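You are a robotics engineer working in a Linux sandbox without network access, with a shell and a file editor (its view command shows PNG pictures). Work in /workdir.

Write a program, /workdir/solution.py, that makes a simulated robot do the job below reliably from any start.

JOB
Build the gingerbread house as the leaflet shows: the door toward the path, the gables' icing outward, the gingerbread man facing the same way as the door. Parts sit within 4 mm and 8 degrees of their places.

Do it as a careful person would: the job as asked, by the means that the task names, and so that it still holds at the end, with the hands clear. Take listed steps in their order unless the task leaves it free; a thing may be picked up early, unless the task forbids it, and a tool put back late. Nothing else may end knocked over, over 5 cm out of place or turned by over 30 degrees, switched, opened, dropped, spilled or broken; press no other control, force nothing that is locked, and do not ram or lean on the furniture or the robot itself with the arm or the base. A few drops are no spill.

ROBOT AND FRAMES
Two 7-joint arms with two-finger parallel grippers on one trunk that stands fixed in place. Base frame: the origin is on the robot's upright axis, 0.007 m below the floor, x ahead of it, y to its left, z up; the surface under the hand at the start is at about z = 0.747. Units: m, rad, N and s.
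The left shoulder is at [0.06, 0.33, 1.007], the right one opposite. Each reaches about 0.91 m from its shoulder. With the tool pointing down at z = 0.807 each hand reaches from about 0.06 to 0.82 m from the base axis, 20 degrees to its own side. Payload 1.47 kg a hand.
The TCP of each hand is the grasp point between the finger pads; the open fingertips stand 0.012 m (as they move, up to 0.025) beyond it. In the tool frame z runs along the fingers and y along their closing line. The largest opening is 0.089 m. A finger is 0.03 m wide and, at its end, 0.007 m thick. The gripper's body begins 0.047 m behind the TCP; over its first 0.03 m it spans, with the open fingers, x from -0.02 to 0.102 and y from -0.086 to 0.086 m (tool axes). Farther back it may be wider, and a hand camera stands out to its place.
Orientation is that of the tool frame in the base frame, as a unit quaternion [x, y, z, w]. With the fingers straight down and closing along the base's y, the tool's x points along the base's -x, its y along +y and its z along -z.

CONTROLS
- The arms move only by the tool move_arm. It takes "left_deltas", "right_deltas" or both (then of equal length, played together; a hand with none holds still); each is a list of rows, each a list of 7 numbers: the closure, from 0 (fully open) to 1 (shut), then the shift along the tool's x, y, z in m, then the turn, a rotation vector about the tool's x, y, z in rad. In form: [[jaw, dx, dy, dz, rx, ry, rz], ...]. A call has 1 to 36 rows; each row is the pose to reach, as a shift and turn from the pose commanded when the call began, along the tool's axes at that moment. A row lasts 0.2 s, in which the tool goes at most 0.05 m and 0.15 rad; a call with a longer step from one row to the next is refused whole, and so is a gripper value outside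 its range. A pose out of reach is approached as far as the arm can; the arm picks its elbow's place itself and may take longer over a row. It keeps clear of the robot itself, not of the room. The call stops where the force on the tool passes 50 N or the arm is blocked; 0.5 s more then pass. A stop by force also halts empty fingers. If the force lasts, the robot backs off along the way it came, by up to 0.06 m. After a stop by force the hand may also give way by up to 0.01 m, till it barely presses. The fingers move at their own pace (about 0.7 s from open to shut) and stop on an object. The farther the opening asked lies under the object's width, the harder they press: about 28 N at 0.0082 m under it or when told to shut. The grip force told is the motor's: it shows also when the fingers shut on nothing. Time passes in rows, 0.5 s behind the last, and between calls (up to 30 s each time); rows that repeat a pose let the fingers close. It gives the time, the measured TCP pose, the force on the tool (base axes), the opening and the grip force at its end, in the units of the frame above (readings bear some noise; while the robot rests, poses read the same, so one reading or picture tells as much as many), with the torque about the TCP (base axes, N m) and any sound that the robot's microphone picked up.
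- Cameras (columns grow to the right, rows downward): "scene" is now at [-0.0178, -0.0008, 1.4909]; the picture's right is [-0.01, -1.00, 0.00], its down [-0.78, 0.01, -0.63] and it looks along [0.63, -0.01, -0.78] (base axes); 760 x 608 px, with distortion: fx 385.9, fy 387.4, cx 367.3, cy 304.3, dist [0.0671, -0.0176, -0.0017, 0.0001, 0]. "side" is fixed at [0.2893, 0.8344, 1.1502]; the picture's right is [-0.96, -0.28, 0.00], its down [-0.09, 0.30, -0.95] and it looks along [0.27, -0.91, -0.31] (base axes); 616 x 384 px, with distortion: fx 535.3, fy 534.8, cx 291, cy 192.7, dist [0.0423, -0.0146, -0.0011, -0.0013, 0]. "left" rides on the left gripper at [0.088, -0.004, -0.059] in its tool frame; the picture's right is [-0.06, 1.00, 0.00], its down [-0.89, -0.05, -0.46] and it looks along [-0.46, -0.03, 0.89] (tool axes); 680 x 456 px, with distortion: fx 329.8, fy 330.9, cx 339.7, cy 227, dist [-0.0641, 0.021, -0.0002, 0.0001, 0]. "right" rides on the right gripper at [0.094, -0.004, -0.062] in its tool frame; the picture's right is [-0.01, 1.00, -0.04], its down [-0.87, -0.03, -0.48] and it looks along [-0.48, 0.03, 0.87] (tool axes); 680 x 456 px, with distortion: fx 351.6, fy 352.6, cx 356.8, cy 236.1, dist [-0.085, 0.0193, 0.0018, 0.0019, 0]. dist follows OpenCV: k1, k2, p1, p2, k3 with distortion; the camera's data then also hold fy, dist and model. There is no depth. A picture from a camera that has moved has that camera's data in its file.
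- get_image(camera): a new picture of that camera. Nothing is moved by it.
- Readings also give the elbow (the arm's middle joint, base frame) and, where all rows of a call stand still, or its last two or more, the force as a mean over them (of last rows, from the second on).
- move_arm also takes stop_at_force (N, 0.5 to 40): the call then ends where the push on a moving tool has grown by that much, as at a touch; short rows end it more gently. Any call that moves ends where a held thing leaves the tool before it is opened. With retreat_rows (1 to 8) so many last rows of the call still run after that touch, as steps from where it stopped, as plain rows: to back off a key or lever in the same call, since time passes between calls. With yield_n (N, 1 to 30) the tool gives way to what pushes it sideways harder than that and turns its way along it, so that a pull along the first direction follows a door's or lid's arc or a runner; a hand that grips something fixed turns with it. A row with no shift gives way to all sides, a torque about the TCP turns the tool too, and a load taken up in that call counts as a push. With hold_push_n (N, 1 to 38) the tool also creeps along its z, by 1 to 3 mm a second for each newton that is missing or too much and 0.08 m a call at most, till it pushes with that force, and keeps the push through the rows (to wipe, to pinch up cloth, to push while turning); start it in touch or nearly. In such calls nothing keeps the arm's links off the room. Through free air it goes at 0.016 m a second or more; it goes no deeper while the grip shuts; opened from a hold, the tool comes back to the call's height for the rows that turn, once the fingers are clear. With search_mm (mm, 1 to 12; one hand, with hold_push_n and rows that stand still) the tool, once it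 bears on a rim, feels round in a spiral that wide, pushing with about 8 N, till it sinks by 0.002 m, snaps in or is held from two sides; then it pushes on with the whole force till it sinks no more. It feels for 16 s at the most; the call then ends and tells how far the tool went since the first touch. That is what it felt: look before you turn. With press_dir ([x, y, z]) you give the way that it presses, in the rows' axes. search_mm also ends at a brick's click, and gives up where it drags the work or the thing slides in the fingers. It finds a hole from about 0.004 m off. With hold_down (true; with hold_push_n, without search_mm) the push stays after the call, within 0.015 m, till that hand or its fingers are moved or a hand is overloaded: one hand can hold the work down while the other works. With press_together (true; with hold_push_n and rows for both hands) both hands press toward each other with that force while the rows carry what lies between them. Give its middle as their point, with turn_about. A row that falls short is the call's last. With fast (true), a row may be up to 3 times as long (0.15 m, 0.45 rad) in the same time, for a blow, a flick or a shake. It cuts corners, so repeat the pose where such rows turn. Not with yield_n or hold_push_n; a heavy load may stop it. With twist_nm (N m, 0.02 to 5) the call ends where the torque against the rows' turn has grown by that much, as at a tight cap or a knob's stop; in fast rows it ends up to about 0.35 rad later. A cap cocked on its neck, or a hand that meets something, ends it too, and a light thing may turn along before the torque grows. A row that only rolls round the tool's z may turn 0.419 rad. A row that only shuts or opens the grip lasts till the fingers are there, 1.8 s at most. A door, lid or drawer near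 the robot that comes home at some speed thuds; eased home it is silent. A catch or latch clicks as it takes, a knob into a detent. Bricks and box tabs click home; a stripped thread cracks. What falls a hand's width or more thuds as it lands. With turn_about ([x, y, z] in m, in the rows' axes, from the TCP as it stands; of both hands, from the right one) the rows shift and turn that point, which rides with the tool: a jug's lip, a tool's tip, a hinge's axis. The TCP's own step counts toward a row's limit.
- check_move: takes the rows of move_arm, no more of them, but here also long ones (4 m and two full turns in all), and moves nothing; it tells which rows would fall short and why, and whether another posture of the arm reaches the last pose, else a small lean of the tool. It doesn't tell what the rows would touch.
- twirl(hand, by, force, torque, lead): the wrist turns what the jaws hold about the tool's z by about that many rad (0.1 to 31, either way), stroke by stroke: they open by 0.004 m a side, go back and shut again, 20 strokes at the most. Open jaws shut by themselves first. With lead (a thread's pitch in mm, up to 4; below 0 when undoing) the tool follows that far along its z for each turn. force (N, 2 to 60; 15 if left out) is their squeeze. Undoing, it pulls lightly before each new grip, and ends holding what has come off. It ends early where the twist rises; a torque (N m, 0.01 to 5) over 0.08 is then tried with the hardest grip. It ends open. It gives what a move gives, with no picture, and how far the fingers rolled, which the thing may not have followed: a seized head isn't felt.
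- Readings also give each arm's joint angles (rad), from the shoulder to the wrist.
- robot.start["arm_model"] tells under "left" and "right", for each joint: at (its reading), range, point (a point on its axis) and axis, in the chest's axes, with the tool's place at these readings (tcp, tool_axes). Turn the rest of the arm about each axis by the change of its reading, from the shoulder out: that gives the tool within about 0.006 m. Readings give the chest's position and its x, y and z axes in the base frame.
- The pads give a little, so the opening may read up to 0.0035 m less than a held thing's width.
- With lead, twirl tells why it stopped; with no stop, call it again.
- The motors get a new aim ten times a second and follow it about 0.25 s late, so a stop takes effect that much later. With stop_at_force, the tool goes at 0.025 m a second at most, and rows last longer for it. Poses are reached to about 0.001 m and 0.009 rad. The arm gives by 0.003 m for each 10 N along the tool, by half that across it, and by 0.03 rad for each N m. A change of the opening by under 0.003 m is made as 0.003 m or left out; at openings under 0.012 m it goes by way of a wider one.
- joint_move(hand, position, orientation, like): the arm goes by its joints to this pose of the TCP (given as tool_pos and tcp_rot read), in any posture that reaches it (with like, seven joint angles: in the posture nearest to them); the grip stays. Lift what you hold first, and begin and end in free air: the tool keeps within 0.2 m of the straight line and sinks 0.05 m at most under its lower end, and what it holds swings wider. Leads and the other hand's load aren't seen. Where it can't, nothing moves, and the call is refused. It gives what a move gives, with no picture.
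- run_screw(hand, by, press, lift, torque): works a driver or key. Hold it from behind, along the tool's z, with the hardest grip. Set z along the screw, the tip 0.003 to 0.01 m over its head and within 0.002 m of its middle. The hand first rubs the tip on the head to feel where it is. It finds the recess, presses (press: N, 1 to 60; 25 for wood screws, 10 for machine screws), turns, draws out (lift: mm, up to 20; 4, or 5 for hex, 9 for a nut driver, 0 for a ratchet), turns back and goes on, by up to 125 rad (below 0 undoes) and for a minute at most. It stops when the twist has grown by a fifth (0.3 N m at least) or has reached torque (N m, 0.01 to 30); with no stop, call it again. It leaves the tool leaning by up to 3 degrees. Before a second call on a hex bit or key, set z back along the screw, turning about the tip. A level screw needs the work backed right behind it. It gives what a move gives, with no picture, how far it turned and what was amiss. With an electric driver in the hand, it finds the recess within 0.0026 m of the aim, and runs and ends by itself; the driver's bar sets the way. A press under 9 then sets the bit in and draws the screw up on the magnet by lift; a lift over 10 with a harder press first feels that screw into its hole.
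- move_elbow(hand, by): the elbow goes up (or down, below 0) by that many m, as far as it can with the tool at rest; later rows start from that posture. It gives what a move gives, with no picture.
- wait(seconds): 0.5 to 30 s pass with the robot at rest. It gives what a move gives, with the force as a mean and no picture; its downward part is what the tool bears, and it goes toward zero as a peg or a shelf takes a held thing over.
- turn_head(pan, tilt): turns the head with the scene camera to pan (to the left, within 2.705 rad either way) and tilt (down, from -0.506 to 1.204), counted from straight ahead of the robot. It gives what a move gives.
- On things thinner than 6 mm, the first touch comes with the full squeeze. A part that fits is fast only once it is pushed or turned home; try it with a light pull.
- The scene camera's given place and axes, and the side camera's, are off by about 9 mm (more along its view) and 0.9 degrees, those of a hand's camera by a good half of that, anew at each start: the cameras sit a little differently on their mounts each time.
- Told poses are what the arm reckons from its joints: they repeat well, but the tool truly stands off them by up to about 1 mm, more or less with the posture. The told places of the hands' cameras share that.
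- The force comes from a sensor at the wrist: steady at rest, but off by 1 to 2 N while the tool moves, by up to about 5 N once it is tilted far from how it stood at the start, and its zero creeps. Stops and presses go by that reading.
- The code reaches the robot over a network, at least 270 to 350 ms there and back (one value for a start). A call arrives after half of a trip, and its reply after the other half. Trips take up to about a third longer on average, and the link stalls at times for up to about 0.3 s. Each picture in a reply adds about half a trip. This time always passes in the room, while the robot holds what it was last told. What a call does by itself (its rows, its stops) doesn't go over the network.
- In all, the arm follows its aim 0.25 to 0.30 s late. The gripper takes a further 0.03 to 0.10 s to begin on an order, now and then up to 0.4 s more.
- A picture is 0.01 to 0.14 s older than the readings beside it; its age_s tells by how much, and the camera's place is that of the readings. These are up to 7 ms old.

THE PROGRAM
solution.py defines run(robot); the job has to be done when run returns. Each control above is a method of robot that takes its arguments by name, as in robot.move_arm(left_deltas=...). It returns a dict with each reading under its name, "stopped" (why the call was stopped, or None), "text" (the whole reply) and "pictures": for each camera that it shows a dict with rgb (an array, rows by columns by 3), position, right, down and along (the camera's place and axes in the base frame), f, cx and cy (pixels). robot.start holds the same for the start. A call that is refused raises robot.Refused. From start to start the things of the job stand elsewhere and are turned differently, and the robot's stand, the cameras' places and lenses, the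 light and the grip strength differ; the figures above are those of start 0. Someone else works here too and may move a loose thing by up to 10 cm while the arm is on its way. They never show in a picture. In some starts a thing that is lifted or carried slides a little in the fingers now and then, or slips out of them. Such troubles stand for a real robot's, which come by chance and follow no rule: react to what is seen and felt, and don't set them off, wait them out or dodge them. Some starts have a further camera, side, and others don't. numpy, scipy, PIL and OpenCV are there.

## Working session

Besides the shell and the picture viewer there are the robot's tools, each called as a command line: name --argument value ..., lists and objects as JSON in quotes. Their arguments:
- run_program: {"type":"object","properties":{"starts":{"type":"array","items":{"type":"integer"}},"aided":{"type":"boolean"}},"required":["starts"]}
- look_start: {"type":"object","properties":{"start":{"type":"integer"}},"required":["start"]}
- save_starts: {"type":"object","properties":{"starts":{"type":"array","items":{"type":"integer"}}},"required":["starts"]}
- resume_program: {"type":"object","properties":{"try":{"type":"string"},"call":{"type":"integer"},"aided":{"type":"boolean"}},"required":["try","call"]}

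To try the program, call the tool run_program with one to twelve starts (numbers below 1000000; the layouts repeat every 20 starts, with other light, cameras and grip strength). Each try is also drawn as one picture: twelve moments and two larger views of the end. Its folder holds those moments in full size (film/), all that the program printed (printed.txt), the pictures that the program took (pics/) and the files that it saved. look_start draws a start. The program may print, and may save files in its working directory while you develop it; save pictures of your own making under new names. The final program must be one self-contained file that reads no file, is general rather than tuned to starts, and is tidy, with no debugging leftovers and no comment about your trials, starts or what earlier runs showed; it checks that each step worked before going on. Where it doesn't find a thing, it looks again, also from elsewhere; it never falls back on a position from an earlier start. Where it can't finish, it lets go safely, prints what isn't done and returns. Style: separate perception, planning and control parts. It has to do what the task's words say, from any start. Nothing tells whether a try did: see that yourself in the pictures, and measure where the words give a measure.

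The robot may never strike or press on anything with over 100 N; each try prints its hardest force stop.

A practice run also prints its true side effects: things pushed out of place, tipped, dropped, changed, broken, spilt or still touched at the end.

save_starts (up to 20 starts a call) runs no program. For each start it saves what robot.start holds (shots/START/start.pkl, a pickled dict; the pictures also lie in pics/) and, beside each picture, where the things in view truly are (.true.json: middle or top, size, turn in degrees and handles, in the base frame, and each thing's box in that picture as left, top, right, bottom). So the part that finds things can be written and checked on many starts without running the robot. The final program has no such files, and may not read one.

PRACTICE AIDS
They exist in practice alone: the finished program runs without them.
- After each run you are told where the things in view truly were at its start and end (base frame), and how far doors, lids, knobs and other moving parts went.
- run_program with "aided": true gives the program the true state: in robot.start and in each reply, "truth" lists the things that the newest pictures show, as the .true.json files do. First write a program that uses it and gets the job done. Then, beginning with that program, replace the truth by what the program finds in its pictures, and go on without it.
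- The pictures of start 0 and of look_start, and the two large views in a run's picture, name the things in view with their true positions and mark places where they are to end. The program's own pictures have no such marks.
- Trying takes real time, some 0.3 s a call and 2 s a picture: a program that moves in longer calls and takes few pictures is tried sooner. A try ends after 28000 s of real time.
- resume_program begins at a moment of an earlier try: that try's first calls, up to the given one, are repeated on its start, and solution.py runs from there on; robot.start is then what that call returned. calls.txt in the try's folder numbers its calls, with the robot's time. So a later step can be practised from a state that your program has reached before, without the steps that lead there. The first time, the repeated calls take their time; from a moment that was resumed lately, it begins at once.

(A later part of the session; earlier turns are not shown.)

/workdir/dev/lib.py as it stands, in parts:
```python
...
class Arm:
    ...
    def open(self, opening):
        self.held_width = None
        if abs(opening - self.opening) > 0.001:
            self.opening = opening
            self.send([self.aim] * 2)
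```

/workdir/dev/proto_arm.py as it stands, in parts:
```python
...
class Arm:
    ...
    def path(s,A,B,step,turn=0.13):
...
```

run_program --starts '[12,13,14,15,16,17,18,19]' --aided true

```text
start 12: the program ran to its end; ended at 129 s after 90 calls; force stops 0; side effects: none; picture: runs/018_start12/film.png
truly, at the start (base frame, m): house base middle [0.498, 0.056, 0.744], turned -110.0 degrees; door gable middle [0.47, 0.32, 0.794], turned 97.0 degrees; window gable middle [0.534, 0.328, 0.794], turned 98.0 degrees; side wall middle [0.358, 0.307, 0.775], turned -84.0 degrees; roof panel middle [0.415, -0.154, 0.755], turned 72.0 degrees; side wall middle [0.412, 0.313, 0.775], turned 97.0 degrees; roof panel middle [0.626, -0.261, 0.754], turned 27.0 degrees; gingerbread chimney middle [0.392, -0.261, 0.762], turned -23.0 degrees; gingerbread tree middle [0.311, 0.259, 0.778], turned 97.0 degrees; gingerbread man middle [0.301, 0.342, 0.775], turned -80.0 degrees; peppermint stick middle [0.449, -0.263, 0.769], turned -9.0 degrees; peppermint stick middle [0.526, -0.273, 0.769], turned 174.0 degrees; gingerbread board middle [0.42, 0.314, 0.742], turned -83.0 degrees; roof board middle [0.477, -0.213, 0.744], turned -97.0 degrees
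truly, at the end (base frame, m): house base middle [0.498, 0.056, 0.744], turned -110.0 degrees; door gable middle [0.47, 0.32, 0.794], turned 97.0 degrees; window gable middle [0.534, 0.328, 0.794], turned 98.0 degrees; side wall middle [0.358, 0.307, 0.775], turned -84.0 degrees; roof panel middle [0.415, -0.154, 0.755], turned 72.0 degrees; side wall middle [0.412, 0.313, 0.775], turned 97.0 degrees; roof panel middle [0.626, -0.261, 0.754], turned 27.0 degrees; gingerbread chimney middle [0.392, -0.261, 0.762], turned -23.0 degrees; gingerbread tree middle [0.311, 0.259, 0.778], turned 97.0 degrees; gingerbread man middle [0.301, 0.342, 0.775], turned -80.0 degrees; peppermint stick middle [0.449, -0.263, 0.769], turned -9.0 degrees; peppermint stick middle [0.526, -0.273, 0.769], turned 174.0 degrees; gingerbread board middle [0.42, 0.314, 0.742], turned -83.0 degrees

start 13: the program ran to its end; ended at 132 s after 90 calls; force stops 0; side effects: none; picture: runs/018_start13/film.png
truly, at the start (base frame, m): house base middle [0.599, 0.057, 0.749], turned -92.0 degrees; door gable middle [0.526, 0.283, 0.799], turned 93.0 degrees; window gable middle [0.573, 0.29, 0.799], turned -90.0 degrees; side wall middle [0.414, 0.278, 0.78], turned 93.0 degrees; roof panel middle [0.417, -0.146, 0.76], turned 27.0 degrees; side wall middle [0.443, 0.293, 0.78], turned 106.0 degrees; roof panel middle [0.571, -0.183, 0.76], turned 91.0 degrees; gingerbread chimney middle [0.466, -0.261, 0.767], turned -138.0 degrees; gingerbread tree middle [0.363, 0.234, 0.783], turned 91.0 degrees; gingerbread man middle [0.359, 0.318, 0.78], turned 93.0 degrees; peppermint stick middle [0.515, -0.298, 0.774], turned 151.0 degrees; peppermint stick middle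 [0.57, -0.304, 0.774], turned 20.0 degrees; roof board middle [0.511, -0.22, 0.749], turned -93.0 degrees; gingerbread board middle [0.476, 0.281, 0.747], turned -87.0 degrees
truly, at the end (base frame, m): house base middle [0.599, 0.057, 0.749], turned -92.0 degrees; door gable middle [0.526, 0.283, 0.799], turned 93.0 degrees; window gable middle [0.573, 0.29, 0.799], turned -90.0 degrees; side wall middle [0.414, 0.278, 0.78], turned 93.0 degrees; roof panel middle [0.417, -0.146, 0.76], turned 27.0 degrees; side wall middle [0.443, 0.293, 0.78], turned 106.0 degrees; roof panel middle [0.571, -0.183, 0.76], turned 91.0 degrees; gingerbread chimney middle [0.466, -0.261, 0.767], turned -138.0 degrees; gingerbread tree middle [0.363, 0.234, 0.783], turned 91.0 degrees; gingerbread man middle [0.359, 0.318, 0.78], turned 93.0 degrees; peppermint stick middle [0.515, -0.298, 0.774], turned 151.0 degrees; peppermint stick middle [0.57, -0.304, 0.774], turned 20.0 degrees; gingerbread board middle [0.476, 0.281, 0.747], turned -87.0 degrees

start 14: the program ran to its end; ended at 127 s after 93 calls; force stops 0; side effects: none; picture: runs/018_start14/film.png
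truly, at the start (base frame, m): house base middle [0.477, -0.068, 0.758], turned -98.0 degrees; door gable middle [0.473, 0.167, 0.808], turned 82.0 degrees; window gable middle [0.537, 0.158, 0.808], turned 82.0 degrees; side wall middle [0.362, 0.183, 0.789], turned 82.0 degrees; roof panel middle [0.33, -0.311, 0.769], turned -72.0 degrees; side wall middle [0.415, 0.175, 0.789], turned 82.0 degrees; roof panel middle [0.506, -0.316, 0.769], turned 11.0 degrees; gingerbread chimney middle [0.359, -0.414, 0.776], turned 147.0 degrees; gingerbread tree middle [0.331, 0.229, 0.792], turned -92.0 degrees; gingerbread man middle [0.303, 0.149, 0.789], turned 82.0 degrees; peppermint stick middle [0.446, -0.395, 0.783], turned 108.0 degrees; peppermint stick middle [0.497, -0.427, 0.783], turned 57.0 degrees; gingerbread board middle [0.423, 0.174, 0.756], turned -98.0 degrees; roof board middle [0.42, -0.345, 0.758], turned -91.0 degrees; gingerbread leaflet middle [0.745, -0.074, 0.879], turned -96.0 degrees
truly, at the end (base frame, m): house base middle [0.477, -0.068, 0.758], turned -98.0 degrees; door gable middle [0.473, 0.167, 0.808], turned 82.0 degrees; window gable middle [0.537, 0.158, 0.808], turned 82.0 degrees; side wall middle [0.362, 0.183, 0.789], turned 82.0 degrees; roof panel middle [0.33, -0.311, 0.769], turned -72.0 degrees; side wall middle [0.415, 0.175, 0.789], turned 82.0 degrees; roof panel middle [0.506, -0.316, 0.769], turned 11.0 degrees; gingerbread chimney middle [0.359, -0.414, 0.776], turned 147.0 degrees; gingerbread tree middle [0.331, 0.229, 0.792], turned -92.0 degrees; gingerbread man middle [0.303, 0.149, 0.789], turned 82.0 degrees; peppermint stick middle [0.446, -0.395, 0.783], turned 108.0 degrees; peppermint stick middle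 [0.497, -0.427, 0.783], turned 57.0 degrees; roof board middle [0.42, -0.345, 0.758], turned -91.0 degrees
retry left
retry left
retry left

start 15: the program ran to its end; ended at 128 s after 91 calls; force stops 0; side effects: none; picture: runs/018_start15/film.png
truly, at the start (base frame, m): house base middle [0.548, 0.085, 0.752], turned -92.0 degrees; door gable middle [0.612, 0.301, 0.802], turned -108.0 degrees; window gable middle [0.55, 0.32, 0.802], turned -107.0 degrees; side wall middle [0.423, 0.364, 0.783], turned 69.0 degrees; roof panel middle [0.508, -0.118, 0.763], turned 101.0 degrees; side wall middle [0.495, 0.338, 0.783], turned 73.0 degrees; roof panel middle [0.645, -0.18, 0.763], turned -101.0 degrees; gingerbread chimney middle [0.404, -0.201, 0.77], turned 41.0 degrees; gingerbread tree middle [0.405, 0.41, 0.786], turned 73.0 degrees; gingerbread man middle [0.38, 0.33, 0.783], turned -111.0 degrees; peppermint stick middle [0.501, -0.226, 0.777], turned 80.0 degrees; peppermint stick middle [0.586, -0.239, 0.777], turned 149.0 degrees; roof board middle [0.524, -0.186, 0.752], turned -106.0 degrees; gingerbread board middle [0.503, 0.335, 0.75], turned -107.0 degrees; gingerbread leaflet middle [0.854, 0.069, 0.873], turned -86.0 degrees
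truly, at the end (base frame, m): house base middle [0.548, 0.085, 0.752], turned -92.0 degrees; door gable middle [0.612, 0.301, 0.802], turned -108.0 degrees; window gable middle [0.55, 0.32, 0.802], turned -107.0 degrees; side wall middle [0.423, 0.364, 0.783], turned 69.0 degrees; roof panel middle [0.508, -0.118, 0.763], turned 101.0 degrees; side wall middle [0.495, 0.338, 0.783], turned 73.0 degrees; roof panel middle [0.645, -0.18, 0.763], turned -101.0 degrees; gingerbread chimney middle [0.404, -0.201, 0.77], turned 41.0 degrees; gingerbread tree middle [0.405, 0.41, 0.786], turned 73.0 degrees; gingerbread man middle [0.38, 0.33, 0.783], turned -111.0 degrees; peppermint stick middle [0.501, -0.226, 0.777], turned 80.0 degrees; peppermint stick middle [0.586, -0.239, 0.777], turned 149.0 degrees; gingerbread board middle [0.503, 0.335, 0.75], turned -107.0 degrees

start 16: the program ran to its end; ended at 127 s after 90 calls; force stops 0; side effects: none; picture: runs/018_start16/film.png
truly, at the start (base frame, m): house base middle [0.604, 0.043, 0.749], turned -103.0 degrees; door gable middle [0.553, 0.289, 0.798], turned 80.0 degrees; window gable middle [0.617, 0.278, 0.798], turned 80.0 degrees; side wall middle [0.424, 0.319, 0.78], turned 78.0 degrees; roof panel middle [0.47, -0.184, 0.759], turned 91.0 degrees; side wall middle [0.496, 0.3, 0.78], turned 80.0 degrees; roof panel middle [0.713, -0.267, 0.756], turned 36.0 degrees; gingerbread chimney middle [0.44, -0.273, 0.766], turned 132.0 degrees; gingerbread tree middle [0.368, 0.28, 0.783], turned 79.0 degrees; gingerbread man middle [0.398, 0.361, 0.78], turned 80.0 degrees; peppermint stick middle [0.532, -0.306, 0.773], turned -35.0 degrees; peppermint stick middle [0.616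, -0.281, 0.773], turned 33.0 degrees; gingerbread board middle [0.504, 0.298, 0.747], turned -100.0 degrees; roof board middle [0.534, -0.228, 0.748], turned -95.0 degrees
truly, at the end (base frame, m): house base middle [0.604, 0.043, 0.749], turned -103.0 degrees; door gable middle [0.553, 0.289, 0.798], turned 80.0 degrees; window gable middle [0.617, 0.278, 0.798], turned 80.0 degrees; side wall middle [0.424, 0.319, 0.78], turned 78.0 degrees; roof panel middle [0.47, -0.184, 0.759], turned 91.0 degrees; side wall middle [0.496, 0.3, 0.78], turned 80.0 degrees; roof panel middle [0.713, -0.267, 0.756], turned 36.0 degrees; gingerbread chimney middle [0.44, -0.273, 0.766], turned 132.0 degrees; gingerbread tree middle [0.368, 0.28, 0.783], turned 79.0 degrees; gingerbread man middle [0.398, 0.361, 0.78], turned 80.0 degrees; peppermint stick middle [0.532, -0.306, 0.773], turned -35.0 degrees; peppermint stick middle [0.616, -0.281, 0.773], turned 33.0 degrees; gingerbread board middle [0.504, 0.298, 0.747], turned -100.0 degrees

start 17: the program ran to its end; ended at 135 s after 90 calls; force stops 0; side effects: none; picture: runs/018_start17/film.png
truly, at the start (base frame, m): house base middle [0.551, -0.01, 0.749], turned -7.0 degrees; door gable middle [0.516, 0.233, 0.799], turned 95.0 degrees; window gable middle [0.581, 0.238, 0.799], turned -85.0 degrees; side wall middle [0.405, 0.224, 0.78], turned 95.0 degrees; roof panel middle [0.462, -0.247, 0.76], turned 99.0 degrees; side wall middle [0.459, 0.228, 0.78], turned 95.0 degrees; roof panel middle [0.618, -0.284, 0.76], turned 98.0 degrees; gingerbread chimney middle [0.445, -0.347, 0.767], turned 167.0 degrees; gingerbread tree middle [0.355, 0.178, 0.783], turned 95.0 degrees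; gingerbread man middle [0.349, 0.261, 0.78], turned 94.0 degrees; peppermint stick middle [0.544, -0.36, 0.774], turned 69.0 degrees; peppermint stick middle [0.595, -0.373, 0.774], turned 81.0 degrees; gingerbread board middle [0.467, 0.229, 0.747], turned -85.0 degrees; roof board middle [0.543, -0.298, 0.749], turned -90.0 degrees; gingerbread leaflet middle [0.815, 0.021, 0.87], turned -86.0 degrees
truly, at the end (base frame, m): house base middle [0.551, -0.01, 0.749], turned -7.0 degrees; door gable middle [0.516, 0.233, 0.799], turned 95.0 degrees; window gable middle [0.581, 0.238, 0.799], turned -85.0 degrees; side wall middle [0.405, 0.224, 0.78], turned 95.0 degrees; roof panel middle [0.462, -0.247, 0.76], turned 99.0 degrees; side wall middle [0.459, 0.228, 0.78], turned 95.0 degrees; roof panel middle [0.618, -0.284, 0.76], turned 98.0 degrees; gingerbread chimney middle [0.445, -0.347, 0.767], turned 167.0 degrees; gingerbread tree middle [0.355, 0.178, 0.783], turned 95.0 degrees; gingerbread man middle [0.349, 0.261, 0.78], turned 94.0 degrees; peppermint stick middle [0.544, -0.36, 0.774], turned 69.0 degrees; peppermint stick middle [0.595, -0.373, 0.774], turned 81.0 degrees

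start 18: the program ran to its end; ended at 129 s after 97 calls; force stops 0; side effects: none; picture: runs/018_start18/film.png
truly, at the start (base frame, m): house base middle [0.611, 0.005, 0.761], turned -75.0 degrees; door gable middle [0.653, 0.298, 0.81], turned -71.0 degrees; window gable middle [0.592, 0.277, 0.81], turned -71.0 degrees; side wall middle [0.486, 0.24, 0.792], turned 109.0 degrees; roof panel middle [0.516, -0.263, 0.771], turned 100.0 degrees; side wall middle [0.516, 0.258, 0.792], turned 111.0 degrees; roof panel middle [0.661, -0.249, 0.771], turned 100.0 degrees; gingerbread chimney middle [0.502, -0.351, 0.778], turned -177.0 degrees; gingerbread tree middle [0.422, 0.262, 0.795], turned 109.0 degrees; gingerbread man middle [0.45, 0.183, 0.792], turned 109.0 degrees; peppermint stick middle [0.593, -0.384, 0.785], turned -88.0 degrees; peppermint stick middle [0.648, -0.347, 0.785], turned -30.0 degrees; gingerbread board middle [0.544, 0.26, 0.759], turned -71.0 degrees; roof board middle [0.591, -0.302, 0.76], turned -80.0 degrees
truly, at the end (base frame, m): house base middle [0.611, 0.005, 0.761], turned -75.0 degrees; door gable middle [0.653, 0.298, 0.81], turned -71.0 degrees; window gable middle [0.592, 0.277, 0.81], turned -71.0 degrees; side wall middle [0.486, 0.24, 0.792], turned 109.0 degrees; roof panel middle [0.516, -0.263, 0.771], turned 100.0 degrees; side wall middle [0.516, 0.258, 0.792], turned 111.0 degrees; roof panel middle [0.661, -0.249, 0.771], turned 100.0 degrees; gingerbread chimney middle [0.502, -0.351, 0.778], turned -177.0 degrees; gingerbread tree middle [0.422, 0.262, 0.795], turned 109.0 degrees; gingerbread man middle [0.45, 0.183, 0.792], turned 109.0 degrees; peppermint stick middle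 [0.593, -0.384, 0.785], turned -88.0 degrees; peppermint stick middle [0.648, -0.347, 0.785], turned -30.0 degrees
retry left
retry left
retry left
retry left

start 19: the program ran to its end; ended at 132 s after 90 calls; force stops 0; side effects: none; picture: runs/018_start19/film.png
truly, at the start (base frame, m): house base middle [0.577, -0.04, 0.756], turned -165.0 degrees; door gable middle [0.658, 0.205, 0.805], turned 91.0 degrees; window gable middle [0.593, 0.204, 0.805], turned -89.0 degrees; side wall middle [0.481, 0.202, 0.787], turned 91.0 degrees; roof panel middle [0.46, -0.239, 0.766], turned -114.0 degrees; side wall middle [0.535, 0.203, 0.787], turned 91.0 degrees; roof panel middle [0.605, -0.275, 0.766], turned -98.0 degrees; gingerbread chimney middle [0.441, -0.313, 0.773], turned 43.0 degrees; gingerbread tree middle [0.429, 0.159, 0.79], turned 91.0 degrees; gingerbread man middle [0.445, 0.224, 0.787], turned 94.0 degrees; peppermint stick middle [0.49, -0.358, 0.78], turned 42.0 degrees; peppermint stick middle [0.597, -0.353, 0.78], turned 165.0 degrees; roof board middle [0.52, -0.298, 0.755], turned -102.0 degrees; gingerbread board middle [0.543, 0.203, 0.754], turned -89.0 degrees
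truly, at the end (base frame, m): house base middle [0.577, -0.04, 0.756], turned -165.0 degrees; door gable middle [0.658, 0.205, 0.805], turned 91.0 degrees; window gable middle [0.593, 0.204, 0.805], turned -89.0 degrees; side wall middle [0.481, 0.202, 0.787], turned 91.0 degrees; roof panel middle [0.46, -0.239, 0.766], turned -114.0 degrees; side wall middle [0.535, 0.203, 0.787], turned 91.0 degrees; roof panel middle [0.605, -0.275, 0.766], turned -98.0 degrees; gingerbread chimney middle [0.441, -0.313, 0.773], turned 43.0 degrees; gingerbread tree middle [0.429, 0.159, 0.79], turned 91.0 degrees; gingerbread man middle [0.445, 0.224, 0.787], turned 94.0 degrees; peppermint stick middle [0.49, -0.358, 0.78], turned 42.0 degrees; peppermint stick middle [0.597, -0.353, 0.78], turned 165.0 degrees; roof board middle [0.52, -0.298, 0.755], turned -102.0 degrees
```

```bash
cd /workdir && cat > dev/data.py <<'E'
import pickle,glob,sys,json
sys.path.insert(0,'/workdir/dev')
import numpy as np,cv2
RUN={n:(f'016_start{n}' if n in(2,4,7) else f'017_start{n}' if n<12 else f'018_start{n}') for n in range(20)}
def load(n):
    d=pickle.load(open(f'/workdir/runs/{RUN[n]}/shots.pkl','rb'))
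    for s in d['shots']: s['pic']['rgb']=cv2.imdecode(s['pic']['rgb'],1)
    d['start']=pickle.load(open(f'/workdir/shots/{n}/start.pkl','rb'))
    return d
E
python3 - <<'E'
import sys;sys.path.insert(0,'/workdir/dev')
from data import *
d=load(0)
s=d['shots'][0]
print({k:(v if k!='rgb' else v.shape) for k,v in s['pic'].items()})
for t in s['truth'][:14]: print(t)
ims=[cv2.resize(s['pic']['rgb'],(480,322),interpolation=cv2.INTER_AREA) for s in d['shots']]
while len(ims)%4: ims.append(ims[0]*0)
cv2.imwrite('/tmp/a.png',np.vstack([np.hstack(ims[i:i+4]) for i in range(0,len(ims),4)])[...,::-1])
E
```

```text
{'position': array([-0.0185, -0.    ,  1.49  ]), 'right': array([ 2.e-04, -1.e+00,  0.e+00]), 'down': array([-7.836e-01, -2.000e-04, -6.213e-01]), 'along': array([ 6.213e-01,  1.000e-04, -7.836e-01]), 'f': 385.9, 'cx': 367.3, 'cy': 304.3, 'fy': 387.4, 'dist': array([ 0.0671, -0.0176, -0.0017,  0.0001,  0.    ]), 'model': 'radial', 'age_s': 0.026, 'rgb': (608, 760, 3)}
{'name': 'house base', 'centre': [0.598, 0.034, 0.759], 'size': [0.25, 0.2, 0.024], 'yaw': 108.0, 'tilt': 0, 'foot_top_z': [0.747, 0.771]}
{'name': 'door gable', 'centre': [0.681, 0.278, 0.809], 'size': [0.14, 0.008, 0.105], 'yaw': 93.0, 'tilt': 0, 'foot_top_z': [0.756, 0.861]}
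{'name': 'window gable', 'centre': [0.633, 0.284, 0.809], 'size': [0.14, 0.008, 0.105], 'yaw': 94.0, 'tilt': 0, 'foot_top_z': [0.756, 0.861]}
{'name': 'side wall', 'centre': [0.521, 0.275, 0.79], 'size': [0.088, 0.008, 0.068], 'yaw': -86.0, 'tilt': 0, 'foot_top_z': [0.756, 0.824]}
{'name': 'roof panel', 'centre': [0.466, -0.208, 0.77], 'size': [0.071, 0.124, 0.027], 'yaw': -150.0, 'tilt': 0, 'foot_top_z': [0.756, 0.783]}
{'name': 'side wall', 'centre': [0.575, 0.279, 0.79], 'size': [0.088, 0.008, 0.068], 'yaw': 94.0, 'tilt': 0, 'foot_top_z': [0.756, 0.824]}
{'name': 'roof panel', 'centre': [0.622, -0.209, 0.77], 'size': [0.071, 0.124, 0.027], 'yaw': -101.0, 'tilt': 0, 'foot_top_z': [0.756, 0.783]}
{'name': 'gingerbread chimney', 'centre': [0.444, -0.325, 0.772], 'size': [0.033, 0.027, 0.041], 'yaw': 85.0, 'tilt': 18, 'foot_top_z': [0.747, 0.796]}
{'name': 'gingerbread tree', 'centre': [0.471, 0.229, 0.793], 'size': [0.054, 0.008, 0.074], 'yaw': -86.0, 'tilt': 0, 'foot_top_z': [0.756, 0.83]}
{'name': 'gingerbread man', 'centre': [0.465, 0.313, 0.79], 'size': [0.048, 0.008, 0.068], 'yaw': -86.0, 'tilt': 0, 'foot_top_z': [0.756, 0.824]}
{'name': 'peppermint stick', 'centre': [0.55, -0.318, 0.784], 'size': [0.012, 0.012, 0.055], 'yaw': 152.0, 'tilt': 0, 'foot_top_z': [0.756, 0.811]}
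{'name': 'peppermint stick', 'centre': [0.611, -0.327, 0.784], 'size': [0.012, 0.012, 0.055], 'yaw': -2.0, 'tilt': 0, 'foot_top_z': [0.756, 0.811]}
```

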